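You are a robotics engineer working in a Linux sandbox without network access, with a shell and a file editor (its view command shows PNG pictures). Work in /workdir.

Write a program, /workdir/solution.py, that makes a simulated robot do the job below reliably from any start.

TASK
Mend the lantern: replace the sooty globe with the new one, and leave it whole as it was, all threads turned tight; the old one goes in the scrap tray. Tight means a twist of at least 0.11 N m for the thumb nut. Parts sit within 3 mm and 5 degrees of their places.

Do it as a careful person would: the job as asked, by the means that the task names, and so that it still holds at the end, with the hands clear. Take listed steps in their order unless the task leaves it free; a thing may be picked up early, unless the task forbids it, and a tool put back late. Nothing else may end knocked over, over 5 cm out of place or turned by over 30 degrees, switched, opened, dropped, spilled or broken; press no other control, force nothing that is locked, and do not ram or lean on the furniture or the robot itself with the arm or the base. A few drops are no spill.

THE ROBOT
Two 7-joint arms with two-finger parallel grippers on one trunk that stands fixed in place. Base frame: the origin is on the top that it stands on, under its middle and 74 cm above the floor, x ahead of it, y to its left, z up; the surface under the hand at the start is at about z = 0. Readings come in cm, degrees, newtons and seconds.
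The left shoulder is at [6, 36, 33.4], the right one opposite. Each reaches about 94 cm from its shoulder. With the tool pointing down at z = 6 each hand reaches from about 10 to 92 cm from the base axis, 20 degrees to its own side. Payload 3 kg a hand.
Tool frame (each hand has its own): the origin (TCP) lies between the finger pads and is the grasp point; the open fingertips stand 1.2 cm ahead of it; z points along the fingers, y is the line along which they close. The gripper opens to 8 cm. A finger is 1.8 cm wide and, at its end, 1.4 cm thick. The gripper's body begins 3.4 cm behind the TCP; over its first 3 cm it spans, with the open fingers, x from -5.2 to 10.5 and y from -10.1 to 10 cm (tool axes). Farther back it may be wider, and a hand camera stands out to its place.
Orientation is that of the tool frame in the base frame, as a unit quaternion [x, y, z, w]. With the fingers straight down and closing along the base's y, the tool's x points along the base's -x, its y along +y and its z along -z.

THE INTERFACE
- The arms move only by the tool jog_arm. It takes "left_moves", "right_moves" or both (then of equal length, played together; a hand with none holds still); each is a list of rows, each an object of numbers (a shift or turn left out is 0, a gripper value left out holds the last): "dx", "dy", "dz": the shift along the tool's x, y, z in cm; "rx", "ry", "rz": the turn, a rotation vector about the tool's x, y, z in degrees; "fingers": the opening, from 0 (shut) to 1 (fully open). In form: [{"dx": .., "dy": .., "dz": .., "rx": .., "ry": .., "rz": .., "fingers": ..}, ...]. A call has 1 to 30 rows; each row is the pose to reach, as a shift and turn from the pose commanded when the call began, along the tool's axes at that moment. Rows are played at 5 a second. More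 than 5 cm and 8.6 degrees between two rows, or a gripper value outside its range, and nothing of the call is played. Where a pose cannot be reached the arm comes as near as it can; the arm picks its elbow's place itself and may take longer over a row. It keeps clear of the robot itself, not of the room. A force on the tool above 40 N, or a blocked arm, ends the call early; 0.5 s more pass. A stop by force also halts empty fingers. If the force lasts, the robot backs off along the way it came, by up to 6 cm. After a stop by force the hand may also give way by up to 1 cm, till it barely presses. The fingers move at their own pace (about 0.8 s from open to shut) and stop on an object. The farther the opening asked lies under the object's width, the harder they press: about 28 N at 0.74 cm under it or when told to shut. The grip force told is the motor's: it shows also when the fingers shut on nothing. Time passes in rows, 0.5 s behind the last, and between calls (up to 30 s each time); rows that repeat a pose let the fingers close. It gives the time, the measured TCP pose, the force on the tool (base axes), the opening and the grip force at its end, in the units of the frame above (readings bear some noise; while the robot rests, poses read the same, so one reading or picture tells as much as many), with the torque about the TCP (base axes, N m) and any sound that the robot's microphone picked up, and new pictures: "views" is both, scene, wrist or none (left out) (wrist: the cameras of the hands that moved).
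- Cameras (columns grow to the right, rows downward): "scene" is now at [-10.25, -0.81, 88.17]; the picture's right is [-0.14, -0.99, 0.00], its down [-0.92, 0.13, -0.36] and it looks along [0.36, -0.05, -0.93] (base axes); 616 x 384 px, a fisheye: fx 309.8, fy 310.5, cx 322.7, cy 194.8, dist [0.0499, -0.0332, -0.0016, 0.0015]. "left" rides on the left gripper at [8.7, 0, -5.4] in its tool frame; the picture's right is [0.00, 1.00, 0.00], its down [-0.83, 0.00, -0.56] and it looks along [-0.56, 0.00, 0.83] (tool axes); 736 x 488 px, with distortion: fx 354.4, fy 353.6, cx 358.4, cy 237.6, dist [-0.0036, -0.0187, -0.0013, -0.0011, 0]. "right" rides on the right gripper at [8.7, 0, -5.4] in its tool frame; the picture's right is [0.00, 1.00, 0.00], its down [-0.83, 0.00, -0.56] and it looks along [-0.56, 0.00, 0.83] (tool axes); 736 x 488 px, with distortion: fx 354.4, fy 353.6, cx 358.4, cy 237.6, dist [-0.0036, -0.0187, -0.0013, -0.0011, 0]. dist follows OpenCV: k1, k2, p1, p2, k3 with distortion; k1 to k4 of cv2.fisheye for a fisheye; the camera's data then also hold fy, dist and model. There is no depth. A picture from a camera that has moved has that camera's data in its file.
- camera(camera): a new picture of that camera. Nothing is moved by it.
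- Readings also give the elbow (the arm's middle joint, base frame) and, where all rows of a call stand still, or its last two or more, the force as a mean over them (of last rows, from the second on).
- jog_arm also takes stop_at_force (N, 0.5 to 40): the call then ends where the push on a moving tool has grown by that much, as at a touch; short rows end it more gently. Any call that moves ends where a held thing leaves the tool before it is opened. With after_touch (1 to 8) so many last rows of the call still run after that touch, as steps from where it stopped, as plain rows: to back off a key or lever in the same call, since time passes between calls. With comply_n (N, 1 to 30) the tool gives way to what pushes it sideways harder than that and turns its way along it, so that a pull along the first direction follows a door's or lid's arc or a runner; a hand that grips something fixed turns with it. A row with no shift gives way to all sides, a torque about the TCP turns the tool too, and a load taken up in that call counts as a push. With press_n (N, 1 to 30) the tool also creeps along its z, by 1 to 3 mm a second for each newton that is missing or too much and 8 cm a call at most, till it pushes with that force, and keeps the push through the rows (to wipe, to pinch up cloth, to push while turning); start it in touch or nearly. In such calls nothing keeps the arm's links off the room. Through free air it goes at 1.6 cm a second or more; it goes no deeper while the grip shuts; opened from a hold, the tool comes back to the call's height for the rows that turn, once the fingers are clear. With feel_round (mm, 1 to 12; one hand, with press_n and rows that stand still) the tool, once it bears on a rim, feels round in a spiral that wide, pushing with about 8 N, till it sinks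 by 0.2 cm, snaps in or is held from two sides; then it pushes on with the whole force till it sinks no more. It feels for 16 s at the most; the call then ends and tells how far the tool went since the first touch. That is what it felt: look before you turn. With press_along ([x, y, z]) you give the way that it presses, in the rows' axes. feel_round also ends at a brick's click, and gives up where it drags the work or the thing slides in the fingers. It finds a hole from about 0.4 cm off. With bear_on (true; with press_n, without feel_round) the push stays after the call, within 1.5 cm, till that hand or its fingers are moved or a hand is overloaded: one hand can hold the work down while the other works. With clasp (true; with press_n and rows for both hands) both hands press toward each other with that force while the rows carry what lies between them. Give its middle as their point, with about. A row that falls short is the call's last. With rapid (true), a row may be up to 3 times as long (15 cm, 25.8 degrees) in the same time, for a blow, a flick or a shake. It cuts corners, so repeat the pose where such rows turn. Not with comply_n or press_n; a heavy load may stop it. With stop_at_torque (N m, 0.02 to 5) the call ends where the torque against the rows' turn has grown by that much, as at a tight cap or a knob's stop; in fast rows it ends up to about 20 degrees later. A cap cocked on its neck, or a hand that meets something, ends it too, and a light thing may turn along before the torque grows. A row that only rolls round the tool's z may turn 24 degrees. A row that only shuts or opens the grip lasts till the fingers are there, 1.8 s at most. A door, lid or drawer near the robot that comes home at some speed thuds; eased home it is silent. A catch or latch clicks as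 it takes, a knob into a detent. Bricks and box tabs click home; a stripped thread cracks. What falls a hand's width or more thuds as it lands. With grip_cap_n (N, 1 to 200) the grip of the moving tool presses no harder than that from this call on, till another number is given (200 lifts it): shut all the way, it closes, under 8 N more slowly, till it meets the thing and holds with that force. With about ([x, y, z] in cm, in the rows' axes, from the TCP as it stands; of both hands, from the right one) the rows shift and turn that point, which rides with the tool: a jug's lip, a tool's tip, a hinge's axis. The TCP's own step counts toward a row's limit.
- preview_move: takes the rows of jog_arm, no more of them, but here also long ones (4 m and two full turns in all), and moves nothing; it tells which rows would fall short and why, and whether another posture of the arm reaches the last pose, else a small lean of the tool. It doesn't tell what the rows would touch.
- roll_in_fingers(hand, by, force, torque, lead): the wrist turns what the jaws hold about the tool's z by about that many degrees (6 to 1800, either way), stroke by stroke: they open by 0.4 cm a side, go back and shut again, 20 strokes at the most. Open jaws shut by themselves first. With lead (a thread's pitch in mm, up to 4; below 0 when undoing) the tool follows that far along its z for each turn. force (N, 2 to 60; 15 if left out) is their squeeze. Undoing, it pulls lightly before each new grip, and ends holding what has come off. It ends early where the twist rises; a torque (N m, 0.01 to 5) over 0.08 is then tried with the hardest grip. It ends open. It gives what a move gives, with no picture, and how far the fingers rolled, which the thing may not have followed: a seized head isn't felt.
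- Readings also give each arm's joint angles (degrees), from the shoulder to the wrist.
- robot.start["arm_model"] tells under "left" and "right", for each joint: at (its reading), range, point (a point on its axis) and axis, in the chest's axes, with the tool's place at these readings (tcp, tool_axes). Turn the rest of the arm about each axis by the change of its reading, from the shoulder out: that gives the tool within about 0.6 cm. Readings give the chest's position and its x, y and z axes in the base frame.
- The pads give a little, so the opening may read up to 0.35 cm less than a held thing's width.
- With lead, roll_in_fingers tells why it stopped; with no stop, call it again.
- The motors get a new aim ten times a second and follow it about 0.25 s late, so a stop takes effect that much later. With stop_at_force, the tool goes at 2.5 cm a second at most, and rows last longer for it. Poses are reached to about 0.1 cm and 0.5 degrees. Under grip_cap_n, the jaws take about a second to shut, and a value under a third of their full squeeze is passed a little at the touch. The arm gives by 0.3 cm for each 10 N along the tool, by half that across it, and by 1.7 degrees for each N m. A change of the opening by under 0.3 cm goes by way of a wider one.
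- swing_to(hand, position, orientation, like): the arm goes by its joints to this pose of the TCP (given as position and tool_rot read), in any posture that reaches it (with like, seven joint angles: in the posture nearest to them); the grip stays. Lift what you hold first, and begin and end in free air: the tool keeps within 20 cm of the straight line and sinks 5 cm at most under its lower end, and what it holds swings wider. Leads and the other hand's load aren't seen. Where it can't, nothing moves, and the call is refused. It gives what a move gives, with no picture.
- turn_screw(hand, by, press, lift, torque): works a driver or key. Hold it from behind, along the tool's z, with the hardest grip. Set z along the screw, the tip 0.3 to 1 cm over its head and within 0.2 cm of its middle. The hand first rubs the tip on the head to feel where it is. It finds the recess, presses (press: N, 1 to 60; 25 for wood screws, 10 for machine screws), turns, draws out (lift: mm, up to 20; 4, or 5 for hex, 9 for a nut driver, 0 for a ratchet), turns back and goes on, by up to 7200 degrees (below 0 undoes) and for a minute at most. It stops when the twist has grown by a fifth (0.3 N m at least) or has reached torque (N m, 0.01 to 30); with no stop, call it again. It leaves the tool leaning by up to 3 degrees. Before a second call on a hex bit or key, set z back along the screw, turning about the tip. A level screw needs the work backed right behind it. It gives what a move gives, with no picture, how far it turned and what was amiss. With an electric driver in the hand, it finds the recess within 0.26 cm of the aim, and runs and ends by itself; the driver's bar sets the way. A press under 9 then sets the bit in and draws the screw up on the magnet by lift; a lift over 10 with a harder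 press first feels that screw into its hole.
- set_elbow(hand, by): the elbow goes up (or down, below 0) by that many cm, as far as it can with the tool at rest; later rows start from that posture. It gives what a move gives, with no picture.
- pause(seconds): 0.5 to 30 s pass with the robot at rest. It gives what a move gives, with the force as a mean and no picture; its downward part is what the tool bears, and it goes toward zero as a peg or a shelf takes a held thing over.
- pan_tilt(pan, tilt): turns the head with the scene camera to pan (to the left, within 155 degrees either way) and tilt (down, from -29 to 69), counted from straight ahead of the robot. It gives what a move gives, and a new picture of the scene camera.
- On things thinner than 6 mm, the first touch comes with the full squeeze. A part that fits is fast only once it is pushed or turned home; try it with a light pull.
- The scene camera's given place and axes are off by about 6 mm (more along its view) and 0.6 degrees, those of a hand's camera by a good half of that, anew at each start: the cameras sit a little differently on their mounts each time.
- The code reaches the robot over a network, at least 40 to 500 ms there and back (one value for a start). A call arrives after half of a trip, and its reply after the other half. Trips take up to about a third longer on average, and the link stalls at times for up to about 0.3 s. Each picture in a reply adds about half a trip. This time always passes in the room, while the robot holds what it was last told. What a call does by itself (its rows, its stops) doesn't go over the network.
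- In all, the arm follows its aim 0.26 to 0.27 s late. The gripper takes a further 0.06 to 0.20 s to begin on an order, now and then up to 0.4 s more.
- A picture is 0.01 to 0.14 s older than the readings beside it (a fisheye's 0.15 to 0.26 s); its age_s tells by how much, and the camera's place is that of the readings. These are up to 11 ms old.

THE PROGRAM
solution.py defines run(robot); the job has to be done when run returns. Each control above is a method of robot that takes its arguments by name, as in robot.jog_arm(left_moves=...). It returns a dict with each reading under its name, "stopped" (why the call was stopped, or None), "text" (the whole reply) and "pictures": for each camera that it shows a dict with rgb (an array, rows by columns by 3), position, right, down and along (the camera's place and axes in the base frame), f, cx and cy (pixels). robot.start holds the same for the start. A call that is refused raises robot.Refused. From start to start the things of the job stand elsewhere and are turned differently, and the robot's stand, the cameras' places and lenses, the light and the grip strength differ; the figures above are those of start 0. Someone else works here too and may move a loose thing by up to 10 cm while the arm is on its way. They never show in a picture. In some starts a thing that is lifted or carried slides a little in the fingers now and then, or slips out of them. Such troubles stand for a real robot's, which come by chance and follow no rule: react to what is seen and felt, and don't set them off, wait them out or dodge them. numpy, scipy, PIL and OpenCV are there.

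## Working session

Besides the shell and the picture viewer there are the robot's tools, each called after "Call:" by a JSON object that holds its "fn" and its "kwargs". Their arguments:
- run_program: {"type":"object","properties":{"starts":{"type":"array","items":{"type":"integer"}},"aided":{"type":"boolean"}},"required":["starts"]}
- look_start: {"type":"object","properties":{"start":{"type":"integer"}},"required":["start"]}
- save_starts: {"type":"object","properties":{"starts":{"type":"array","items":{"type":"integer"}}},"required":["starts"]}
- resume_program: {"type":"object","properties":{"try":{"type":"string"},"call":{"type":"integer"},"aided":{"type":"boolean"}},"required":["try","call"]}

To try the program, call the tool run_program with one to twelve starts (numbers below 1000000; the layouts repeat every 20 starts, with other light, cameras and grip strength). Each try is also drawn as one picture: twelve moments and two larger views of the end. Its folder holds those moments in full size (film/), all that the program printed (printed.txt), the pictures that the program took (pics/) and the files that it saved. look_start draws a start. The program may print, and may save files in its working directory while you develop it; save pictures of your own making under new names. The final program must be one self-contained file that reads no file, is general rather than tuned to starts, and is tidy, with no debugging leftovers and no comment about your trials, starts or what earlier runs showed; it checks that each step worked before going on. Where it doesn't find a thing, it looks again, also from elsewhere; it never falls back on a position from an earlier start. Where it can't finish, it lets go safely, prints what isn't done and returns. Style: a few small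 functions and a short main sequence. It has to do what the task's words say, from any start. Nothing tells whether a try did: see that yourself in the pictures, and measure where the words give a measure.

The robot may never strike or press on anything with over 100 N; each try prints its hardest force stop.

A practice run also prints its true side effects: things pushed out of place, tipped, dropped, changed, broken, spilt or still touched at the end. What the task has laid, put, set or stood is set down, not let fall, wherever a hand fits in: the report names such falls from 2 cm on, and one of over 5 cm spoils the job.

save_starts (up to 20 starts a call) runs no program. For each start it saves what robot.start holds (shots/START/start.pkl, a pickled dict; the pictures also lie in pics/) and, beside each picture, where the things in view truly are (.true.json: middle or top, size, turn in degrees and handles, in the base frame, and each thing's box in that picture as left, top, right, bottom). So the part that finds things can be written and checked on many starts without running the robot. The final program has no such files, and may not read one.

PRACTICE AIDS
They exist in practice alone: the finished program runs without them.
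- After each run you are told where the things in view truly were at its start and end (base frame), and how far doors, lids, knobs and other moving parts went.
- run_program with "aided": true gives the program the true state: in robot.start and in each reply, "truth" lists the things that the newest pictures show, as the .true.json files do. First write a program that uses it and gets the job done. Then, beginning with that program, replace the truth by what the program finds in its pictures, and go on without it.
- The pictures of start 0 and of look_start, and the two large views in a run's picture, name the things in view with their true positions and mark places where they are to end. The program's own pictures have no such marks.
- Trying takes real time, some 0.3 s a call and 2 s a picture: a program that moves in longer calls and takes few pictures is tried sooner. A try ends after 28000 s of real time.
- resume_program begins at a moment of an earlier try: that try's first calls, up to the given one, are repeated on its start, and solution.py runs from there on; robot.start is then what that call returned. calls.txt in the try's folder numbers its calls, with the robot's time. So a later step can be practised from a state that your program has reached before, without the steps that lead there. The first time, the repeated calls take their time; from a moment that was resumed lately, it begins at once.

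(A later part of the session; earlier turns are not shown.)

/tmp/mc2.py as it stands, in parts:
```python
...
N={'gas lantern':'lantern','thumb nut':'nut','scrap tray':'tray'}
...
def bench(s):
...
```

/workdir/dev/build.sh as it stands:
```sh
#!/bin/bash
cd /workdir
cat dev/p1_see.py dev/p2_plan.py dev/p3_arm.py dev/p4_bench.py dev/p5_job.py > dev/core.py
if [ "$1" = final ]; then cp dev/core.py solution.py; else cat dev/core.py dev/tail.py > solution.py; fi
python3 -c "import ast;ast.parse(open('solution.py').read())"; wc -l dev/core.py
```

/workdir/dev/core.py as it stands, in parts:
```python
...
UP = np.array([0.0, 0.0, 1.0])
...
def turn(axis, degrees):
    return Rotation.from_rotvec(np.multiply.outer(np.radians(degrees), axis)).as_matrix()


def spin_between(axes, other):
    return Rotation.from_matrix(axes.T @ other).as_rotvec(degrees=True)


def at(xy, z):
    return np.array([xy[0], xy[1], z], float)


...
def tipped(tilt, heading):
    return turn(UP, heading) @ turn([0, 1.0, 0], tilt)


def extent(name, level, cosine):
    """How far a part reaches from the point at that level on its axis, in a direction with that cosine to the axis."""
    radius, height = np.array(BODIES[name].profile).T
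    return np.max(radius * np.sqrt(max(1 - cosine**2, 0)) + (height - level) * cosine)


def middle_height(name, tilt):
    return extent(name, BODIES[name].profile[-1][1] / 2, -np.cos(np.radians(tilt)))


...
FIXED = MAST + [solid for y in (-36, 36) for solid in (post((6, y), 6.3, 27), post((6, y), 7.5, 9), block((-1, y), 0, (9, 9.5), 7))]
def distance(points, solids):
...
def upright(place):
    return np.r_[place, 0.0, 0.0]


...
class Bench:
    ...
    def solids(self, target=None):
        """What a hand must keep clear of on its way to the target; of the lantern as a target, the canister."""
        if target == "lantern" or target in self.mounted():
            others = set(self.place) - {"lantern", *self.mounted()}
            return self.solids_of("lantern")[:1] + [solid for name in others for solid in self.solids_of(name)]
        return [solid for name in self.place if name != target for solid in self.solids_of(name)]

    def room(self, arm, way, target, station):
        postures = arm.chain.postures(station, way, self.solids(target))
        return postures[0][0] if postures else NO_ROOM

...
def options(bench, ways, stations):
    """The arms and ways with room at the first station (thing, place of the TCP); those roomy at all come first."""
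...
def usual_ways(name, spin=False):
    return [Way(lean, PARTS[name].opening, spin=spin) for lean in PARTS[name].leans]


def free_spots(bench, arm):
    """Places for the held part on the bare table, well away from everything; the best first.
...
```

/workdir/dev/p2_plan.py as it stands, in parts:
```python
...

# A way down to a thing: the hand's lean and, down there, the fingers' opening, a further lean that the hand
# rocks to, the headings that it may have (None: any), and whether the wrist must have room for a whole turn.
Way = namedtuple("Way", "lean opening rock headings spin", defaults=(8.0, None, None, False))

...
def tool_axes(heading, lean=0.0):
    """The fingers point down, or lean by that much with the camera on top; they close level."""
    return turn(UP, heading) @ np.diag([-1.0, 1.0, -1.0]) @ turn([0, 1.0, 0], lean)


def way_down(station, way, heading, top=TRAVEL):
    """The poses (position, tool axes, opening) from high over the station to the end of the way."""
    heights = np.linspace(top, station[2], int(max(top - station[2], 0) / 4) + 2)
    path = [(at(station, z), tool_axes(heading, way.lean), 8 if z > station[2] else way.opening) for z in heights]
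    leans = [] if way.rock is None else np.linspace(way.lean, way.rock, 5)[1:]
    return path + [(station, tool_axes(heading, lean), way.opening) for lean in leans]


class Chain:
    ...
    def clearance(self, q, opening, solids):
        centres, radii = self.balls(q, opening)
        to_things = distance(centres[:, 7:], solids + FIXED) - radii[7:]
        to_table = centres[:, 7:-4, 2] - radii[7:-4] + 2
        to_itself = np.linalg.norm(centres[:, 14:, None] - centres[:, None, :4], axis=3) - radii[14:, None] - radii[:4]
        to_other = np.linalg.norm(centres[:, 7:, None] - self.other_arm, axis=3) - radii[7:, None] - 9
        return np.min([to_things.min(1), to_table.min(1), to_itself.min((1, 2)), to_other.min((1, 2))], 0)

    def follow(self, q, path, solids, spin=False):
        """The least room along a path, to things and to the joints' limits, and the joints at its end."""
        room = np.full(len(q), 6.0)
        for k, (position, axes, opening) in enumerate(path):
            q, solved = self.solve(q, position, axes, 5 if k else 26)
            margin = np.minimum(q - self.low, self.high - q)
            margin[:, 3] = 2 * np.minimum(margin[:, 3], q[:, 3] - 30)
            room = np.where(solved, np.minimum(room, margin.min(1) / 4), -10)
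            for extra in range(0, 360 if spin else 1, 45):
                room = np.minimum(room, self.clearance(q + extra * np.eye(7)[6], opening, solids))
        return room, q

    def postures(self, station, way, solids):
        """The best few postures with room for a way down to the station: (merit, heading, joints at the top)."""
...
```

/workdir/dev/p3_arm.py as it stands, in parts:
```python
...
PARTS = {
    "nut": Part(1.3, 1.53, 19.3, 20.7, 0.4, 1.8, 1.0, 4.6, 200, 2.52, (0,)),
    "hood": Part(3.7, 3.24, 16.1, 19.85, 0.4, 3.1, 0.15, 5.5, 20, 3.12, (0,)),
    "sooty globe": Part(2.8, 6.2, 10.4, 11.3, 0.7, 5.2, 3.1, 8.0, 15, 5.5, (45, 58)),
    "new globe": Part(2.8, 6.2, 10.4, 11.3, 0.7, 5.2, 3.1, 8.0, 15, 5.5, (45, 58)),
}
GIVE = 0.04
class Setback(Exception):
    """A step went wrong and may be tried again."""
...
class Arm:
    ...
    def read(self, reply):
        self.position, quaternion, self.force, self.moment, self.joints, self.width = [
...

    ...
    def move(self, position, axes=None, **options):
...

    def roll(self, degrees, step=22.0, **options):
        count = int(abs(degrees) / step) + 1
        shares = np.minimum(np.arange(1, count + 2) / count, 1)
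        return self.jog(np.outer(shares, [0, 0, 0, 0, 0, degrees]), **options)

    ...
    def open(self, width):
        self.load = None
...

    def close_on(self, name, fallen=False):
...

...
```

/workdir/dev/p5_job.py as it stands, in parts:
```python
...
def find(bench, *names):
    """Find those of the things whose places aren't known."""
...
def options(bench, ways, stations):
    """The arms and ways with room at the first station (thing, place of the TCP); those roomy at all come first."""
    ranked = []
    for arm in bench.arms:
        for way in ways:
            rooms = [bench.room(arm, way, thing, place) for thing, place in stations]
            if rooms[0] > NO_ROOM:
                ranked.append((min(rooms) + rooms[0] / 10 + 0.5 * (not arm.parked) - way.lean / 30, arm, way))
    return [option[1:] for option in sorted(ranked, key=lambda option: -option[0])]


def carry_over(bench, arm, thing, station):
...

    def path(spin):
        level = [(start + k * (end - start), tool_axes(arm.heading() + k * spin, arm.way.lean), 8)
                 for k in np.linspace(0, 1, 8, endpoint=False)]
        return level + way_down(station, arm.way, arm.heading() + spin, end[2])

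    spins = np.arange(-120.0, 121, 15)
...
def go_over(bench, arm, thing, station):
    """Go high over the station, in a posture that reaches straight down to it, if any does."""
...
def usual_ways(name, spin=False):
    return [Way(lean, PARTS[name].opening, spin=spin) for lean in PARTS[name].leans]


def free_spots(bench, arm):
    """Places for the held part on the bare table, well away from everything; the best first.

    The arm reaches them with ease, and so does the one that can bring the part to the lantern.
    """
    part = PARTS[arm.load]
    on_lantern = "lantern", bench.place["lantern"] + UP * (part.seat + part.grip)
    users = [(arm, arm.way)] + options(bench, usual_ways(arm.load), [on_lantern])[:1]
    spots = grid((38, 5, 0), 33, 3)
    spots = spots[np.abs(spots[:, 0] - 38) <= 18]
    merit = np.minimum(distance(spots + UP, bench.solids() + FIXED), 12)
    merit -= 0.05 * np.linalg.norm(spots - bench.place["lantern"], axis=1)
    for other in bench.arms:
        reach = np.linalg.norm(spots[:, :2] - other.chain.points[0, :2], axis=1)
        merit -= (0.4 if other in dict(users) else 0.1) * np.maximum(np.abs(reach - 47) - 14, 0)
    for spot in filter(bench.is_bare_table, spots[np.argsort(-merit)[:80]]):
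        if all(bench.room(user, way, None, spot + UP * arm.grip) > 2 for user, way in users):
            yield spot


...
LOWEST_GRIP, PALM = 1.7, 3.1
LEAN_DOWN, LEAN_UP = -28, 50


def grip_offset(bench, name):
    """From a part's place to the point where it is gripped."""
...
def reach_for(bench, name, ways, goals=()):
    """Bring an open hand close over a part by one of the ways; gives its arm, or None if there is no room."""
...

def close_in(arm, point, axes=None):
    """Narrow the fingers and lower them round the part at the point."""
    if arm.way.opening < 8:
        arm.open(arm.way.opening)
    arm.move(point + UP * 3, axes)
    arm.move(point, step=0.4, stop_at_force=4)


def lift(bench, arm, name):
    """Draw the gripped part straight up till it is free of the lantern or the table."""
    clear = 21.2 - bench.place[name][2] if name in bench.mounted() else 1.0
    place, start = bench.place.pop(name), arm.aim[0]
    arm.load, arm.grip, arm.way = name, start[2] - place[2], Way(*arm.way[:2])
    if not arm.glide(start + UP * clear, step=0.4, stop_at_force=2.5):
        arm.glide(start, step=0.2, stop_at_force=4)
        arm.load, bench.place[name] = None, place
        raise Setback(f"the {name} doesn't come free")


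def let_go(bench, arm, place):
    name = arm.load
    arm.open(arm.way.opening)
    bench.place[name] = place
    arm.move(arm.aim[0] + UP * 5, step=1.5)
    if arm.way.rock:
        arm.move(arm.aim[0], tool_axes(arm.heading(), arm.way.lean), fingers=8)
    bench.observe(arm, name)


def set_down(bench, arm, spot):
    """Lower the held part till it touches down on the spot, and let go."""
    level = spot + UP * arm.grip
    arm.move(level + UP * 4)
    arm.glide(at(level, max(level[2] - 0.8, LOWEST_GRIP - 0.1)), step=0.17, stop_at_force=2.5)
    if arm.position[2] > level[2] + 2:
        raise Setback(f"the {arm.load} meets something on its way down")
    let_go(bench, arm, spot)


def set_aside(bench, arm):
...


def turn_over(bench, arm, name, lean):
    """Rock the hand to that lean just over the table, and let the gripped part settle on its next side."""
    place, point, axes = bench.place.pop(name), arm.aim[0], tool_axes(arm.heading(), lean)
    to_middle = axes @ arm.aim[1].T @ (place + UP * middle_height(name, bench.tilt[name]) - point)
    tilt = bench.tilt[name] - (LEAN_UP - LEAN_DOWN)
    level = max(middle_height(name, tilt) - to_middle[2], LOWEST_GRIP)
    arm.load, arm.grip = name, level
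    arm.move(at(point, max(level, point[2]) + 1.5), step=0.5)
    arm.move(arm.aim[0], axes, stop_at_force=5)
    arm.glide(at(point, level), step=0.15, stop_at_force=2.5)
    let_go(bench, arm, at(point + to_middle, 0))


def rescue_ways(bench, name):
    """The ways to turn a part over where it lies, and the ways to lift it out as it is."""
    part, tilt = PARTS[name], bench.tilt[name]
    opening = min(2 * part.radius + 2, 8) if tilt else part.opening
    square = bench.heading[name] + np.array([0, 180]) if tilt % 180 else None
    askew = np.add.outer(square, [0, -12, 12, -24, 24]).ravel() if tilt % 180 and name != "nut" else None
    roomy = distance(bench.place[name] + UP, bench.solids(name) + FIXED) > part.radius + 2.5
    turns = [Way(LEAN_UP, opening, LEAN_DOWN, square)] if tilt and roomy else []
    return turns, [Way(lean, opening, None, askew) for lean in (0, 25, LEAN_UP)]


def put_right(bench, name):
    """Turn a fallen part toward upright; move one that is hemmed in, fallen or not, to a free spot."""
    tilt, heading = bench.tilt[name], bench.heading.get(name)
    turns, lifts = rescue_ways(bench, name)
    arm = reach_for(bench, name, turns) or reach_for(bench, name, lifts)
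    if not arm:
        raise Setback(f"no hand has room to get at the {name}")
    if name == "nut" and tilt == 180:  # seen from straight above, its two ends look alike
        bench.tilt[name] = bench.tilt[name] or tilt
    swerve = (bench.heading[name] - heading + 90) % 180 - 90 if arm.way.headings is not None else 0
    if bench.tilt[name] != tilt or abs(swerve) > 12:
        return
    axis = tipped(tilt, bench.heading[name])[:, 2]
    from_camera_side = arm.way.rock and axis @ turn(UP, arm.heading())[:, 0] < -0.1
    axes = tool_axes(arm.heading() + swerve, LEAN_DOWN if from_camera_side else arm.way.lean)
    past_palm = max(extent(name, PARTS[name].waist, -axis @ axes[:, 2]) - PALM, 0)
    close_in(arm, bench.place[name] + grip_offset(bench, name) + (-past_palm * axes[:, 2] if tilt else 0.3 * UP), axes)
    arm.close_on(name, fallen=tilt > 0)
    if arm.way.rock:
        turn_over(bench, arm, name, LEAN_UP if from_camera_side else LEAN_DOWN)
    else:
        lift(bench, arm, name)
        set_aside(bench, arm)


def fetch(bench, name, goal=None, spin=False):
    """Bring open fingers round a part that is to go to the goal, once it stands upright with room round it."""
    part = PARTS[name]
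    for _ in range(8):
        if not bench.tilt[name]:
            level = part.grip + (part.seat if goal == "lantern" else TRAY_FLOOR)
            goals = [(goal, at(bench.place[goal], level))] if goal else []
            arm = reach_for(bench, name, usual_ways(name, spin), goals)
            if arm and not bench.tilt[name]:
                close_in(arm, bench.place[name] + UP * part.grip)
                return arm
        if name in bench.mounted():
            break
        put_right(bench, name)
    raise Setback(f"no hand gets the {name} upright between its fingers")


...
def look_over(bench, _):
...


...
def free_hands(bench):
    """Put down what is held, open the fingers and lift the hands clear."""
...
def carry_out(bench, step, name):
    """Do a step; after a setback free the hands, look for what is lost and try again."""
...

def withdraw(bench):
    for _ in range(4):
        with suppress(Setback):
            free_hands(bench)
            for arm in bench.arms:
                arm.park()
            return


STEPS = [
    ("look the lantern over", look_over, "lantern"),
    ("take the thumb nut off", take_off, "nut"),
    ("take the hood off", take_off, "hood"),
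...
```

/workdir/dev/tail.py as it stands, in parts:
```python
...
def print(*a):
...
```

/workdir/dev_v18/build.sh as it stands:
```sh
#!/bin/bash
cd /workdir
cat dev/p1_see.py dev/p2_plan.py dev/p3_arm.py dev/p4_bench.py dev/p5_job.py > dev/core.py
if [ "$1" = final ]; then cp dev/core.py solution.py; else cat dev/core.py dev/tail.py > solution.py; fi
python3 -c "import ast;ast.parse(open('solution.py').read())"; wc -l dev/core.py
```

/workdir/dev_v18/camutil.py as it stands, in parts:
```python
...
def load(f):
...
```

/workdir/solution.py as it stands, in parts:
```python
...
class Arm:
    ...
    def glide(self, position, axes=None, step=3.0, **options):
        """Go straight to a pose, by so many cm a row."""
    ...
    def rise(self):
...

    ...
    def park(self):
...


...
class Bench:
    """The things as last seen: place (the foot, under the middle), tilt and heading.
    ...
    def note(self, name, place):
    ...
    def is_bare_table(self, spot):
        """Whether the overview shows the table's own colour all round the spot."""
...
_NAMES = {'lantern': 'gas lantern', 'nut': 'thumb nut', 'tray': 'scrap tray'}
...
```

View /workdir/runs/020_start5/film/11_539s.png

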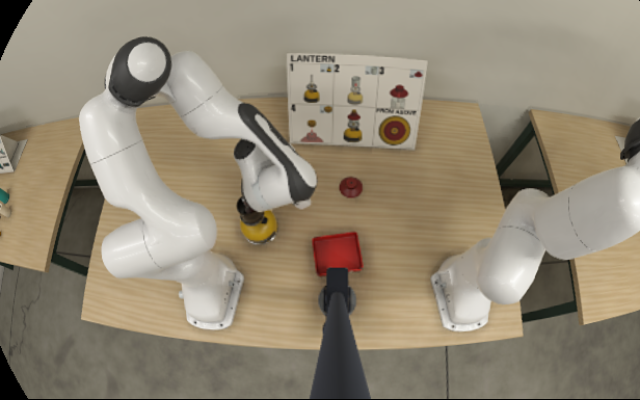

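```bash
cd /workdir; cp -r dev dev_v20; python3 - <<'E'
import re
def sub(f,a,b):
    s=open(f).read(); assert s.count(a)==1,(f,a,s.count(a)); open(f,'w').write(s.replace(a,b))
f='dev/p2_plan.py'
sub(f,'''# A way down to a thing: the hand's lean and, down there, the fingers' opening, a further lean that the hand
# rocks to, the headings that it may have (None: any), and whether the wrist must have room for a whole turn.
Way = namedtuple("Way", "lean opening rock headings spin", defaults=(8.0, None, None, False))''',
'''# A way down to a thing: the hand's lean and, down there, the fingers' opening and a further lean that the hand
# rocks by; the headings that it may have (None: any), whether the wrist must have room for a whole turn,
# and how many cm of room it is worth to get this way rather than another.
Way = namedtuple("Way", "lean opening rock headings spin favour", defaults=(8.0, 0, None, False, 0.0))''')
sub(f,'''    leans = [] if way.rock is None else np.linspace(way.lean, way.rock, 5)[1:]
    return path + [(station, tool_axes(heading, lean), way.opening) for lean in leans]''',
'''    rocks = np.linspace(0, way.rock, int(abs(way.rock) / 8) + 1)[1:]
    return path + [(station, tool_axes(heading, way.lean + rock), way.opening) for rock in rocks]''')
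sub(f,'''        to_table = centres[:, 7:-4, 2] - radii[7:-4] + 2
''','''        to_things[:, :9] = np.minimum(to_things[:, :9], centres[:, 7:16, 2] - radii[7:16]) - 1.2
''')
sub(f,'''[to_things.min(1), to_table.min(1), to_itself''','''[to_things.min(1), to_itself''')
sub(f,'''margin.min(1) / 4), -10)''','''margin.min(1) / 4 - 0.8), -10)''')
f='dev/p3_arm.py'
sub(f,'''}
GIVE''','''}

GIVE''')
sub(f,'''    def roll(self, degrees''','''    def rock(self, degrees):
        if degrees:
            self.move(self.aim[0], self.aim[1] @ turn([0, 1.0, 0], degrees))

    def roll(self, degrees''')
f='dev/p5_job.py'
sub(f,'''+ 0.5 * (not arm.parked) - way.lean / 30, arm, way))''','''+ 0.5 * (not arm.parked) + way.favour, arm, way))''')
sub(f,'''    def path(spin):
        level = [(start + k * (end - start), tool_axes(arm.heading() + k * spin, arm.way.lean), 8)
                 for k in np.linspace(0, 1, 8, endpoint=False)]
        return level + way_down(station, arm.way, arm.heading() + spin, end[2])
''','''    def path(spin):
        down = way_down(station, arm.way, arm.heading() + spin, end[2])
        twist = spin_between(arm.aim[1], down[0][1])
        return [(start + k * (end - start), arm.aim[1] @ turn(twist, k), 8) for k in np.arange(8) / 8] + down
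''')
sub(f,'''[Way(lean, PARTS[name].opening, spin=spin) for lean''','''[Way(lean, PARTS[name].opening, spin=spin, favour=-lean / 30) for lean''')
sub(f,'''LEAN_DOWN, LEAN_UP = -28, 50
''','''LEAN_DOWN, LEAN_UP = -33, 52
''')
sub(f,'''def close_in(arm, point, axes=None):
    """Narrow the fingers and lower them round the part at the point."""
    if arm.way.opening < 8:
        arm.open(arm.way.opening)
    arm.move(point + UP * 3, axes)''','''def close_in(arm, point, axes=None):
    """Narrow the fingers and lower them round the part at the point."""
    if arm.way.opening < 8:
        arm.open(arm.way.opening)
    arm.rock(arm.way.rock)
    arm.move(point + UP * 3, axes)''')
sub(f,'''Way(*arm.way[:2])''','''Way(*arm.way[:3])''')
sub(f,'''    if arm.way.rock:
        arm.move(arm.aim[0], tool_axes(arm.heading(), arm.way.lean), fingers=8)
    bench.observe''','''    arm.rock(-arm.way.rock)
    bench.observe''')
sub(f,'''    arm.move(level + UP * 4)
''','''    arm.move(level + UP * 4)
    arm.rock(arm.way.rock)
''')
s=open(f).read()
a=s.index('def turn_over('); b=s.index('def fetch(')
s=s[:a]+'''def rescue_ways(bench, name):
    """The ways to get at a part anyhow; favoured are those from which the hand can then tip it upright."""
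    part, tilt = PARTS[name], bench.tilt[name]
    opening = min(2 * part.radius + 2, 8) if tilt else part.opening
    tops = bench.heading[name] + np.array([0, 180] if "globe" in name else [0]) if tilt % 180 else None
    askew = np.add.outer(tops[0] + [0, 180], [0, -12, 12, -24, 24]).ravel() if tilt % 180 and name != "nut" else None
    ways = [Way(lean, opening, 0, askew) for lean in (0, 25, 50)]
    for lean, rock, favour in ((50, 0, 5), (0, -28, 5), (35, 0, 4), (0, -16, 4)) if tilt else ():
        ways.append(Way(lean, opening, rock, None if tops is None else tops + 180 * (rock < 0), favour=favour))
    return ways


def plan_tipping(arm, axis, middle):
    """Choose a way down that tips the held part well toward upright, if there is one.

    axis and middle are the part's own, the latter counted from the TCP.
    """
    name, opening = arm.load, arm.way.opening
    for way in (Way(LEAN_UP, opening), Way(0, opening, LEAN_DOWN)):
        tipping = tool_axes(arm.heading(), way.lean + way.rock) @ arm.aim[1].T
        cosine = abs(tipping[2] @ axis) if "globe" in name else tipping[2] @ axis
        if np.arccos(axis[2]) - np.arccos(cosine) > np.radians(55):
            arm.way = way
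            arm.grip = max(extent(name, PARTS[name].height / 2, -cosine) - tipping[2] @ middle, LOWEST_GRIP)


def put_right(bench, name):
    """Move a part that is hemmed in or has fallen over to a free spot, and tip it toward upright on the way."""
    tilt, heading = bench.tilt[name], bench.heading.get(name)
    arm = reach_for(bench, name, rescue_ways(bench, name))
    if not arm:
        raise Setback(f"no hand has room to get at the {name}")
    if name == "nut" and tilt == 180:  # seen from straight above, its two ends look alike
        bench.tilt[name] = bench.tilt[name] or tilt
    half = 90 if "globe" in name else 180
    swerve = 0 if arm.way.headings is None else (bench.heading[name] - heading + half) % (2 * half) - half
    if bench.tilt[name] != tilt or abs(swerve) > 12:
        return
    axis, middle = tipped(tilt, bench.heading[name])[:, 2], bench.place[name] + UP * middle_height(name, tilt)
    axes = tool_axes(arm.heading() + swerve, arm.way.lean + arm.way.rock)
    past_palm = max(extent(name, PARTS[name].waist, -axis @ axes[:, 2]) - PALM, 0)
    point = bench.place[name] + grip_offset(bench, name) + (-past_palm * axes[:, 2] if tilt else 0.3 * UP)
    close_in(arm, point, axes)
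    arm.close_on(name, fallen=tilt > 0)
    lift(bench, arm, name)
    plan_tipping(arm, axis, middle - point)
    set_aside(bench, arm)


'''+s[b:]
open(f,'w').write(s)
E
dev/build.sh; cat dev/t_plan2.py | head -40; cat /tmp/mc.py
```

```text
1202 dev/core.py
import sys,pickle,json,time
sys.path.insert(0,'dev')
from kin import *
FL={11:([60,-25],-90),12:([55,-15],-90)}
def postures2(chain, xy, low, lean, solids, other, slant, top=TRAVEL):
    q, headings = seeds(chain, xy, np.arange(0, 360, 10.0))
    axes = tool_axes(headings, lean)
    score = np.full(len(q), 6.0); why=np.zeros(len(q))
    back=np.stack([np.cos(np.radians(headings)),np.sin(np.radians(headings)),0*headings],1)*np.sign(lean)
    for k, z in enumerate(np.linspace(low, top, int((top - low) / 3) + 2)):
        P=np.array([*xy, z])+back*slant*max(0,z-low-8)
        q, solved = chain.solve(q, P, axes, 25 if k == 0 else 4)
        margin = np.minimum(q - chain.low, chain.high - q)
        margin[:, 3] = np.minimum(chain.high[3] - q[:, 3], (q[:, 3] - 30))*2
        s=np.minimum(margin.min(1) / 4, clearance(chain, q, solids, other))
        why[s<score]=z
        score = np.minimum(score, s)
        score[~solved] = -10
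    score -= (np.abs(q[:, 2]) + np.abs(q[:, 4])) / 200
    order = np.argsort(-score)
    return score[order], headings[order], q[order], why[order]
for s in (0,2,3,12,13):
    d=pickle.load(open(f'shots/{s}/start.pkl','rb'))
    o={x['name']:x for x in json.load(open(f'shots/{s}/pics/000_scene.true.json'))['things']}
    g=lambda n:np.array((o[n].get('centre') or o[n].get('top'))[:2])
    L,G,T=g('gas lantern'),g('new globe'),g('scrap tray')
    leaf=leaflet_solids(g('leaflet'),o['leaflet']['yaw']) if 'leaflet' in o else leaflet_solids(*FL[s])
    tray=[block(T,o['scrap tray']['yaw'],(6.5,5.5),3)]; globe=[post(G,2.8,6.2)]
    ch={h:Chain(d['arm_model'][h],np.array(d['chest position'])) for h in ('left','right')}
    for h,oh in (('left','right'),('right','left')):
        other=ch[oh].balls(PARKED[None])
        for slant in (0,0.4,0.8):
            line=f'{s} {h} slant {slant}: '
            for lean in (45,60,75,-45,0):
                sc,hd,q,why=postures2(ch[h],G,5.2,lean,leaf+tray+lantern_solids(L,True),other,slant)
                line+=f'lean{lean} {sc[0]:5.1f}@{hd[0]:3.0f} z{why[0]:2.0f}  '
            print(line)
import sys; sys.path.insert(0,'dev')
from core import *
import pickle,json,time
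np.set_printoptions(suppress=True, precision=1, linewidth=200)
N={'gas lantern':'lantern','thumb nut':'nut','scrap tray':'tray'}
rng=np.random.default_rng(int(sys.argv[1]))
for s in range(20):
    class R: start=pickle.load(open(f'shots/{s}/start.pkl','rb'))
    b=Bench(R); v=View(R.start['pictures']['scene']); b.overview=v
    T={N.get(o['name'],o['name']):o for o in json.load(open(f'shots/{s}/pics/000_scene.true.json'))['things']}
    b.sight(v,'leaflet')
    for n in ('lantern','tray'): b.place[n]=at(T[n].get('centre',T[n].get('top')),0); b.heading[n]=T[n]['yaw']
    for name,tilt in (('nut',0),('nut',180),('nut',90),('hood',0),('hood',123),('new globe',0),('new globe',90))*2:
        part=PARTS[name]
        while True:
            p=b.place['lantern']+rng.uniform(6,22)*turn(UP,rng.uniform(0,360))[:,0]
            if distance(p+UP,b.solids()+FIXED)>part.radius: break
        b.place[name]=p; b.tilt[name]=tilt; b.heading[name]=heading=rng.uniform(0,360)
        st=[(name,p+grip_offset(b,name))]
        opening = min(2 * part.radius + 2, 8) if tilt else part.opening
        headings = (heading, heading + 180) if tilt % 180 else (None,)
        d=distance(p+UP,b.solids(name)+FIXED)
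        res='usual' if not tilt and options(b,usual_ways(name),st) else 'rock' if tilt and d>part.radius+2.5 and options(b,[Way(LEAN_UP,opening,LEAN_DOWN,h) for h in headings],st) else 'move' if options(b,[Way(l,opening,None,h) for l in (0,LEAN_UP) for h in headings],st) else 'NONE'
        near={n:round(float(distance(p+UP,b.solids_of(n))),1) for n in ('lantern','tray','leaflet')}; near['fixed']=round(float(distance(p+UP,FIXED)),1)
        print(s,name,tilt,res,p[:2],round(heading),min(near,key=near.get),min(near.values()),'tray' if b.in_tray(p) else '',flush=True)
        del b.place[name]
```

```bash
cd /workdir; grep -n "def plan_tipping\|def turn_over\|def rock\|favour" dev/core.py | head; cat > /tmp/mc3.py <<'E'
import sys; sys.path.insert(0,'dev'); sys.path.insert(0,'/tmp')
from mc2 import *
np.set_printoptions(suppress=True, precision=1, linewidth=200)
k=int(sys.argv[1]); rng=np.random.default_rng(k)
for s in range(k,20,2):
    b=bench(s)
    T={N.get(o['name'],o['name']):o for o in json.load(open(f'shots/{s}/pics/000_scene.true.json'))['things']}
    b.place['new globe']=at(T['new globe']['centre'],0)
    line=f'{s}: '
    def best(ways,st):
        o=options(b,ways,st)
        return f"{o[0][0].name[0]}{o[0][1].lean}/{o[0][1].rock} "+str([round(float(b.room(*o[0],t,p)),1) for t,p in st]) if o else 'NONE'
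    L=b.place['lantern']
    line+=' nut '+best(usual_ways('nut',True),[('lantern',L+UP*21.1)])
    line+=' old '+best(usual_ways('sooty globe'),[('lantern',L+UP*15.6),('tray',b.place['tray']+UP*5.6)])
    line+=' new '+best(usual_ways('new globe'),[('new globe',b.place['new globe']+UP*5.2),('lantern',L+UP*15.6)])
    print(line,flush=True)
    for name,tilt in (('nut',90),('nut',180),('hood',123),('new globe',90)):
        part=PARTS[name]; keep=b.place.pop(name,None)
        while True:
            p=L+rng.uniform(6,22)*turn(UP,rng.uniform(0,360))[:,0]
            if distance(p+UP,b.solids()+FIXED)>part.radius: break
        b.place[name]=p; b.tilt[name]=tilt; b.heading[name]=rng.uniform(0,360)
        t=time.time(); st=[(name,p+grip_offset(b,name))]
        out=best(rescue_ways(b,name),st); t1=time.time()-t
        del b.place[name]; res=[]
        for arm in b.arms:
          for way in (Way(LEAN_UP,8),Way(0,8,LEAN_DOWN)):
            t=time.time(); arm.load,arm.grip,arm.way=name,(1.7 if name=='nut' else 3),way
            sp=next(free_spots(b,arm),None); arm.load=None
            res.append('NOSPOT' if sp is None else f"{distance(sp+UP,b.solids()+FIXED):.0f}cm")
            if sp is not None: spot=sp
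        b.place[name]=spot; b.heading[name]=rng.uniform(0,360)
        print('    ',name,tilt,'here:',out,'| spots',*res,'| at spot:',best(rescue_ways(b,name),[(name,spot+grip_offset(b,name))]),f'{t1:.1f}s',flush=True)
        del b.place[name]; b.tilt[name]=0
        if keep is not None: b.place[name]=keep
E
(python3 /tmp/mc3.py 0 > /tmp/a.txt 2>&1 & python3 /tmp/mc3.py 1 > /tmp/b.txt 2>&1; wait); cat /tmp/a.txt /tmp/b.txt | grep -v "^    "; cat /tmp/a.txt /tmp/b.txt | grep "^    " | grep -c .; cat /tmp/a.txt /tmp/b.txt | grep "^    " | grep "NO"
```

```text
256:Way = namedtuple("Way", "lean opening rock headings spin favour", defaults=(8.0, 0, None, False, 0.0))
469:    def rock(self, degrees):
722:                ranked.append((min(rooms) + rooms[0] / 10 + 0.5 * (not arm.parked) + way.favour, arm, way))
804:    return [Way(lean, PARTS[name].opening, spin=spin, favour=-lean / 30) for lean in PARTS[name].leans]
902:    """The ways to get at a part anyhow; favoured are those from which the hand can then tip it upright."""
908:    for lean, rock, favour in ((50, 0, 5), (0, -28, 5), (35, 0, 4), (0, -16, 4)) if tilt else ():
909:        ways.append(Way(lean, opening, rock, None if tops is None else tops + 180 * (rock < 0), favour=favour))
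913:def plan_tipping(arm, axis, middle):
Still running in the background as job /tmp/bash_jobs.1000/516ce3e997c4 (pid 5225).
```

```bash
cat /tmp/a.txt /tmp/b.txt | cut -c1-170 | head -40; uptime
```

```text
0:  nut r0/0 [6.0] old l45/0 [5.9, 5.9] new r45/0 [1.5, 5.9]
     nut 90 here: l50/0 [2.6] | spots 13cm 14cm 13cm 13cm | at spot: l35/0 [4.7] 4.5s
     nut 180 here: l35/0 [1.7] | spots 13cm 14cm 13cm 13cm | at spot: l50/0 [5.7] 8.6s
     hood 123 here: r0/-16 [-0.2] | spots 13cm 13cm 13cm 13cm | at spot: l35/0 [5.9] 2.2s
     new globe 90 here: r25/0 [0.4] | spots 12cm 12cm 12cm 13cm | at spot: l50/0 [5.7] 2.5s
2:  nut r0/0 [6.0] old l45/0 [5.9, 5.2] new r45/0 [4.2, 5.9]
     nut 90 here: NONE | spots 12cm 12cm 12cm 12cm | at spot: r0/-16 [2.5] 4.3s
     nut 180 here: r50/0 [0.7] | spots 12cm 12cm 12cm 12cm | at spot: l50/0 [5.7] 9.7s
     hood 123 here: r35/0 [1.8] | spots 12cm 12cm 12cm 12cm | at spot: r0/-28 [2.9] 2.4s
     new globe 90 here: r0/-28 [4.7] | spots 12cm 12cm 13cm 13cm | at spot: r25/0 [5.7] 2.9s
4:  nut r0/0 [6.0] old l45/0 [5.9, 5.9] new l45/0 [5.9, 5.9]
     nut 90 here: NONE | spots 12cm 12cm 12cm 11cm | at spot: l35/0 [2.4] 5.1s
     nut 180 here: l50/0 [-0.2] | spots 12cm 12cm 12cm 11cm | at spot: r0/-28 [3.6] 10.4s
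     hood 123 here: l50/0 [1.3] | spots 12cm 12cm 12cm 11cm | at spot: r35/0 [4.2] 2.3s
     new globe 90 here: l50/0 [0.3] | spots 12cm 12cm 12cm 11cm | at spot: r0/-16 [4.2] 2.5s
6:  nut r0/0 [2.9] old r45/0 [5.7, 5.8] new l45/0 [5.7, 5.9]
     nut 90 here: l50/0 [2.8] | spots 11cm 10cm 8cm 11cm | at spot: l0/-28 [1.0] 5.0s
     nut 180 here: NONE | spots 11cm 10cm 8cm 11cm | at spot: r0/-16 [3.8] 8.7s
     hood 123 here: l50/0 [5.8] | spots 11cm 11cm 10cm 11cm | at spot: l35/0 [2.2] 2.4s
     new globe 90 here: l35/0 [3.9] | spots 13cm 13cm 11cm 11cm | at spot: r0/0 [4.9] 2.2s
8:  nut l0/0 [6.0] old l45/0 [5.9, 5.9] new r45/0 [5.8, 5.9]
     nut 90 here: NONE | spots 13cm 13cm 11cm 11cm | at spot: r0/0 [5.0] 4.4s
     nut 180 here: r50/0 [2.3] | spots 13cm 13cm 11cm 11cm | at spot: l50/0 [3.8] 8.8s
     hood 123 here: l35/0 [2.3] | spots 13cm 13cm 11cm 11cm | at spot: l35/0 [2.9] 2.7s
     new globe 90 here: NONE | spots 13cm 13cm 11cm 11cm | at spot: r35/0 [5.0] 2.3s
10:  nut l0/0 [5.8] old r45/0 [5.9, 3.3] new r45/0 [5.9, 5.9]
     nut 90 here: NONE | spots 12cm 12cm 12cm 12cm | at spot: l0/0 [6.0] 4.4s
     nut 180 here: r0/-16 [-0.1] | spots 12cm 12cm 12cm 12cm | at spot: r50/0 [5.9] 9.2s
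     hood 123 here: r50/0 [3.9] | spots 12cm 12cm 12cm 12cm | at spot: r50/0 [3.2] 2.3s
     new globe 90 here: NONE | spots 12cm 12cm 12cm 12cm | at spot: r50/0 [4.0] 2.3s
12:  nut r0/0 [2.2] old l45/0 [5.9, 4.7] new r45/0 [1.1, 5.7]
1:  nut r0/0 [6.0] old l45/0 [5.9, 5.9] new l45/0 [5.8, 5.9]
     nut 90 here: l25/0 [0.6] | spots 9cm 13cm 13cm 13cm | at spot: r0/-28 [2.4] 5.0s
     nut 180 here: r0/0 [-0.1] | spots 9cm 13cm 13cm 13cm | at spot: r50/0 [5.7] 8.7s
     hood 123 here: l50/0 [0.5] | spots 9cm 13cm 13cm 13cm | at spot: l35/0 [5.1] 2.4s
     new globe 90 here: r0/-28 [-0.1] | spots 12cm 12cm 11cm 12cm | at spot: l50/0 [4.1] 2.6s
3:  nut r0/0 [0.1] old l45/0 [5.9, 5.7] new l58/0 [1.0, 5.9]
     nut 90 here: NONE | spots 11cm NOSPOT 12cm 12cm | at spot: r50/0 [5.7] 5.2s
     nut 180 here: r25/0 [0.1] | spots 11cm NOSPOT 12cm 12cm | at spot: r50/0 [5.7] 10.1s
     hood 123 here: r0/0 [-0.2] | spots 11cm NOSPOT 12cm 12cm | at spot: r50/0 [5.6] 2.5s
 23:32:51 up  5:27,  0 users,  load average: 2.02, 1.77, 1.06
```

```bash
kill -- -$(cat /tmp/bash_jobs.1000/516ce3e997c4/pid); cd /workdir; cat /tmp/drops.py; python3 /tmp/drops.py runs/015_* runs/016_* runs/017_* runs/018_* 2>&1 | cut -c1-200 | tail -60
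```

```text
import sys,re,pickle
for d in sys.argv[1:]:
    lines=open(d+'/log.txt').read().split('\n')
    L=pickle.load(open(d+'/log.pkl','rb'))
    for i,l in enumerate(lines):
        m=re.match(r'Setback: the (.*) is no longer',l)
        if m:
            name={'nut':'thumb nut'}.get(m.group(1),m.group(1))
            prev=[x for x in lines[:i] if re.match(r'\s*\d+ +[\d.]+ [lr] ',x)]
            call=int(prev[-1].split()[0])
            lift=[x for x in prev if ' close_on' in x][-1]
            after=[v['truth'][name] for v in L['views'] if v['call']>call and name in v['truth']]
            f=lambda x: ' '.join(re.sub(r' +',' ',x).split(' F[')[0].split())
            print(d[5:],name,'| grip',f(lift),'| lost',f(prev[-1]),'thud' if 'thud' in prev[-1] else '','| then',(after[0]['centre'],after[0].get('tilt')) if after else None)
Traceback (most recent call last):
  File "/tmp/drops.py", line 3, in <module>
    lines=open(d+'/log.txt').read().split('\n')
          ~~~~^^^^^^^^^^^^^^
FileNotFoundError: [Errno 2] No such file or directory: 'runs/015_start1/log.txt'
```

```bash
cd /workdir; cat > /tmp/drops.py <<'E'
import sys,re,pickle,os,numpy as np
for d in sys.argv[1:]:
    f=d+'/log.txt' if os.path.exists(d+'/log.txt') else d+'/printed.txt'
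    if not os.path.exists(d+'/log.pkl'): continue
    lines=open(f).read().split('\n')
    L=pickle.load(open(d+'/log.pkl','rb'))
    for i,l in enumerate(lines):
        m=re.match(r'Setback: the (.*) is no longer',l)
        if m:
            name={'nut':'thumb nut'}.get(m.group(1),m.group(1))
            prev=[x for x in lines[:i] if re.match(r'\s*\d+ +[\d.]+ [lr] ',x)]
            call=int(prev[-1].split()[0])
            lift=[x for x in prev if ' close_on' in x][-1]
            after=[v['truth'][name] for v in L['views'] if v['call']>call and name in v['truth']]
            lan=[v['truth']['gas lantern']['centre'] for v in L['views'] if 'gas lantern' in v['truth']]
            P=lambda x: np.array(re.search(r'p\[(.*?)\]',x).group(1).split(),float)
            c=np.array(after[0]['centre']) if after else None
            print(d[5:],name,'| grip z',P(lift)[2].round(),'| lost in',prev[-1].split()[3][:18],'z',P(prev[-1])[2].round(),'| then',(f"z {c[2]} tilt {after[0].get('tilt')} from lantern {np.linalg.norm(c[:2]-lan[-1][:2]):.0f} from grip {np.linalg.norm(c[:2]-P(lift)[:2]):.0f}") if after else None)
E
python3 /tmp/drops.py runs/01[5-9]_* runs/020* 2>&1 | cut -c1-200 | tail -60
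```

```text
015_start6 hood | grip z 3.0 | lost in rise<go_over z 22.0 | then z 1.6 tilt 0 from lantern 25 from grip 1
015_start8 hood | grip z 3.0 | lost in rise<go_over z 19.0 | then z 1.6 tilt 0 from lantern 20 from grip 1
018_start10 hood | grip z 3.0 | lost in rise<go_over z 36.0 | then z 1.6 tilt 0 from lantern 30 from grip 1
018_start10 hood | grip z 3.0 | lost in rise<go_over z 36.0 | then z 1.6 tilt 0 from lantern 30 from grip 0
018_start10 thumb nut | grip z 2.0 | lost in rise<go_over z 17.0 | then z 0.8 tilt 0 from lantern 23 from grip 0
018_start17 thumb nut | grip z 22.0 | lost in rise<go_over z 36.0 | then z 0.8 tilt 180 from lantern 17 from grip 17
018_start17 sooty globe | grip z 15.0 | lost in lift<scrap z 25.0 | then z 13.5 tilt 0 from lantern 0 from grip 0
018_start17 thumb nut | grip z 2.0 | lost in roll<measure_axis z 25.0 | then z 0.8 tilt 0 from lantern 16 from grip 29
018_start17 thumb nut | grip z 2.0 | lost in rise<go_over z 23.0 | then z 0.8 tilt 0 from lantern 15 from grip 0
018_start18 hood | grip z 19.0 | lost in rise<go_over z 36.0 | then z 2.2 tilt 123 from lantern 15 from grip 15
018_start23 hood | grip z 19.0 | lost in lift<take_off z 24.0 | then z 17.7 tilt 0 from lantern 0 from grip 0
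018_start32 thumb nut | grip z 2.0 | lost in rise<go_over z 20.0 | then z 0.8 tilt 180 from lantern 23 from grip 4
018_start32 thumb nut | grip z 2.0 | lost in swing<go_over z 36.0 | then z 0.8 tilt 0 from lantern 19 from grip 5
018_start6 new globe | grip z 5.0 | lost in rise<go_over z 32.0 | then z 2.8 tilt 90 from lantern 25 from grip 10
018_start9 hood | grip z 19.0 | lost in lift<take_off z 24.0 | then z 17.7 tilt 0 from lantern 1 from grip 0
018_start9 new globe | grip z 5.0 | lost in rise<go_over z 22.0 | then z 3.1 tilt 0 from lantern 16 from grip 3
018_start9 thumb nut | grip z 2.0 | lost in rise<go_over z 22.0 | then z 0.8 tilt 0 from lantern 24 from grip 0
018_start9 thumb nut | grip z 2.0 | lost in swing<go_over z 40.0 | then z 0.8 tilt 0 from lantern 23 from grip 2
020_start0 hood | grip z 19.0 | lost in set_down<set_aside z 12.0 | then z 1.6 tilt 0 from lantern 31 from grip 31
```

```bash
cd /workdir; cat > /tmp/ed.py <<'E'
def sub(f,a,b):
    f='/workdir/dev/'+f
    s=open(f).read(); assert s.count(a)==1,(f,a,s.count(a)); open(f,'w').write(s.replace(a,b))
E
python3 - <<'E'
import sys; sys.path.insert(0,'/tmp')
from ed import sub
f='p2_plan.py'
sub(f,'radii[7:16]) - 1.2','radii[7:16]) - 0.5')
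sub(f,'margin.min(1) / 4 - 0.8), -10)','margin.min(1) / 4), -10)')
sub(f,'''opening, solids))
        return room, q''','''opening, solids))
            if room.max() < -1:
                break
        return room, q''')
f='p5_job.py'
sub(f,'''                ranked.append((min(rooms) + rooms[0] / 10 + 0.5 * (not arm.parked) + way.favour, arm, way))''',
'''                merit = min(rooms) + rooms[0] / 10 + min(way.favour, 2 * rooms[0]) + 0.5 * (not arm.parked)
                ranked.append((merit, arm, way))''')
E
dev/build.sh; cat > /tmp/t.py <<'E'
import sys; sys.path.insert(0,'dev'); sys.path.insert(0,'/tmp')
from mc2 import *
np.set_printoptions(suppress=True, precision=1, linewidth=200)
s=3; b=bench(s)
T={N.get(o['name'],o['name']):o for o in json.load(open(f'shots/{s}/pics/000_scene.true.json'))['things']}
b.place['new globe']=at(T['new globe']['centre'],0); print(b.place,b.heading)
L=b.place['lantern']
for a in b.arms: print(a.name,b.room(a,usual_ways('nut',True)[0],'lantern',L+UP*21.1), b.room(a,usual_ways('nut')[0],'lantern',L+UP*21.1))
arm=b.arms[0]
t=time.time()
for x in range(20,57,6):
    print(x,' '.join(f"{b.room(arm,Way(0,8,-33),None,np.array([x,y,1.7])):5.1f}/{distance(np.array([x,y,1.]),b.solids()+FIXED):2.0f}" for y in range(-22,39,6)))
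print(time.time()-t)
E
OMP_NUM_THREADS=1 timeout 200 python3 /tmp/t.py
```

```text
1205 dev/core.py
{'leaflet': array([44.5,  4.5,  0. ]), 'lantern': array([16.1, 16.3,  0. ]), 'tray': array([19.4, -6.8,  0. ]), 'new globe': array([18.1, 28.7,  0. ])} {'leaflet': np.int64(-84), 'lantern': -88.0, 'tray': -91.0}
left -10.0 -10.0
right 0.8211945133994445 0.8211945133994445
20   1.7/ 9   0.8/ 3   0.2/ 3  -0.2/ 3   0.4/ 2 -10.0/ 4 -10.0/ 0 -10.0/ 0 -10.0/ 1 -10.0/ 1 -10.0/ 7
26   2.7/ 9   0.8/ 3  -0.3/ 1 -10.0/ 1 -10.0/ 3 -10.0/ 7 -10.0/ 5 -10.0/ 5 -10.0/ 6 -10.0/ 6 -10.0/ 9
32   1.8/ 7 -10.0/ 5 -10.0/ 4 -10.0/ 4 -10.0/ 3 -10.0/ 2 -10.0/ 2 -10.0/ 1 -10.0/ 2 -10.0/ 8 -10.0/14
38  -0.4/ 5 -10.0/ 0 -10.0/ 0 -10.0/ 0 -10.0/ 0 -10.0/ 0 -10.0/ 0 -10.0/ 0 -10.0/ 1   1.1/ 7   1.9/13
44 -10.0/ 5 -10.0/ 0 -10.0/ 0 -10.0/ 0 -10.0/ 0 -10.0/ 0 -10.0/ 0 -10.0/ 0 -10.0/ 0   0.5/ 6   3.7/12
50 -10.0/ 6 -10.0/ 0 -10.0/ 0 -10.0/ 0 -10.0/ 0 -10.0/ 0 -10.0/ 0 -10.0/ 0 -10.0/ 0 -10.0/ 6   2.6/12
56 -10.0/ 7 -10.0/ 1 -10.0/ 0 -10.0/ 1 -10.0/ 1 -10.0/ 2 -10.0/ 3 -10.0/ 3 -10.0/ 4 -10.0/ 7   3.2/12
28.43613028526306
```

```bash
cd /workdir; python3 - <<'E'
import sys; sys.path.insert(0,'/tmp')
from ed import sub
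f='p5_job.py'
sub(f,'''    The arm reaches them with ease, and so does the one that can bring the part to the lantern.
''','''    The arm reaches them, if possible with ease, and then so does the one that can bring the part to the lantern.
''')
sub(f,'''    spots = spots[np.abs(spots[:, 0] - 38) <= 18]
    merit = np.minimum(distance(spots + UP, bench.solids() + FIXED), 12)
    merit -= 0.05 * np.linalg.norm(spots - bench.place["lantern"], axis=1)
''','''    gaps = distance(spots + UP, bench.solids() + FIXED)
    merit = np.minimum(gaps, 12) - 0.05 * np.linalg.norm(spots - bench.place["lantern"], axis=1)
''')
sub(f,'''    for spot in filter(bench.is_bare_table, spots[np.argsort(-merit)[:80]]):
        if all(bench.room(user, way, None, spot + UP * arm.grip) > 2 for user, way in users):
            yield spot
''','''    spots = [spots[i] for i in np.argsort(-merit)
             if abs(spots[i, 0] - 38) <= 18 and gaps[i] > part.radius + 3 and bench.is_bare_table(spots[i])]
    for count, least, needed in ((60, 2, users), (None, 0.5, users[:1])):
        for spot in spots[:count]:
            if all(bench.room(user, way, None, spot + UP * arm.grip) > least for user, way in needed):
                yield spot
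''')
sub(f,'''def withdraw(bench):
    for _ in range(4):
        with suppress(Setback):
            free_hands(bench)
            for arm in bench.arms:
                arm.park()
            return
''','''def withdraw(bench):
    """Leave the hands empty and clear; what can't be set aside is lowered where it is till it touches."""
    for _ in range(2):
        with suppress(Setback):
            free_hands(bench)
    for arm in bench.arms:
        if arm.load:
            arm.load = None
            arm.glide(at(arm.aim[0], arm.grip), step=0.3, stop_at_force=3)
            arm.open(8)
        arm.park()
''')
E
dev/build.sh
cat > dev/x3.py <<'E'

def _tip(bench, name, again=False):
    part = PARTS[name]
    opening = min(2 * part.radius + 2, 8) if name != 'hood' else 5.5
    hs = np.array([bench.heading[name] + 180]) if again else None
    arm = reach_for(bench, name, [Way(50, opening, 0, hs)])
    if not arm: return print('! no way to tip', name)
    close_in(arm, bench.place[name] + grip_offset(bench, name) + (0.3 * UP if name == 'hood' else 0))
    arm.close_on(name, again); lift(bench, arm, name)
    arm.way = Way(0, opening, -33); arm.grip = {'nut': 1.7, 'hood': 3.7}.get(name, 4.0)
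    rng = np.random.default_rng(_STATE['calls'])
    spots = free_spots(bench, arm)
    for _ in range(rng.integers(1, 6)): spot = next(spots)
    arm.way = arm.way._replace(headings=rng.uniform(0, 360, 5))
    if not go_over(bench, arm, None, spot + UP * arm.grip):
        arm.way = arm.way._replace(headings=None); go_over(bench, arm, None, spot + UP * arm.grip)
    arm.way = arm.way._replace(headings=None)
    set_down(bench, arm, spot); arm.rise()
def _report(bench, arm, name, what):
    t = _STATE['truth'].get(_NAMES.get(name, name), {})
    print('!', what, name, arm.name, arm.way[:3], 'seen as', bench.place.get(name), bench.tilt[name], bench.heading.get(name), 'true', t.get('centre'), t.get('tilt'), 'clock', _STATE['clock'])
_set_down = set_down
def set_down(bench, arm, spot):
    name = arm.load
    try: _set_down(bench, arm, spot)
    finally: _report(bench, arm, name, 'set')
_plan = plan_tipping
def plan_tipping(arm, *a):
    w = arm.way; _plan(arm, *a); print('! picked', arm.load, w[:3], 'width', arm.width, '->', arm.way[:3], round(arm.grip, 2))
def _safe(f, bench, name, *a):
    for _ in range(3):
        try:
            free_hands(bench); find(bench, name); return f(bench, name, *a)
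        except Setback as e: print('Setback', e)
def _exp(robot):
    bench = Bench(robot); find(bench)
    for name in ("sooty globe", "hood", "nut"): bench.note(name, at(bench.place["lantern"], PARTS[name].seat))
    find(bench, "new globe"); look_over(bench, None)
    carry_out(bench, take_off, 'nut'); carry_out(bench, take_off, 'hood')
    for name in ('nut', 'hood', 'new globe'):
        _safe(_tip, bench, name)
        if name == 'nut' and bench.tilt[name] == 90: _safe(_tip, bench, name, True)
        print('! --- righting', name)
        arm = _safe(fetch, bench, name)
        if arm: _report(bench, arm, name, 'fetched')
    withdraw(bench)
_run = _exp
E
cat dev/x3.py >> solution.py; python3 -c "import ast;ast.parse(open('solution.py').read())"
```

```text
1211 dev/core.py
```

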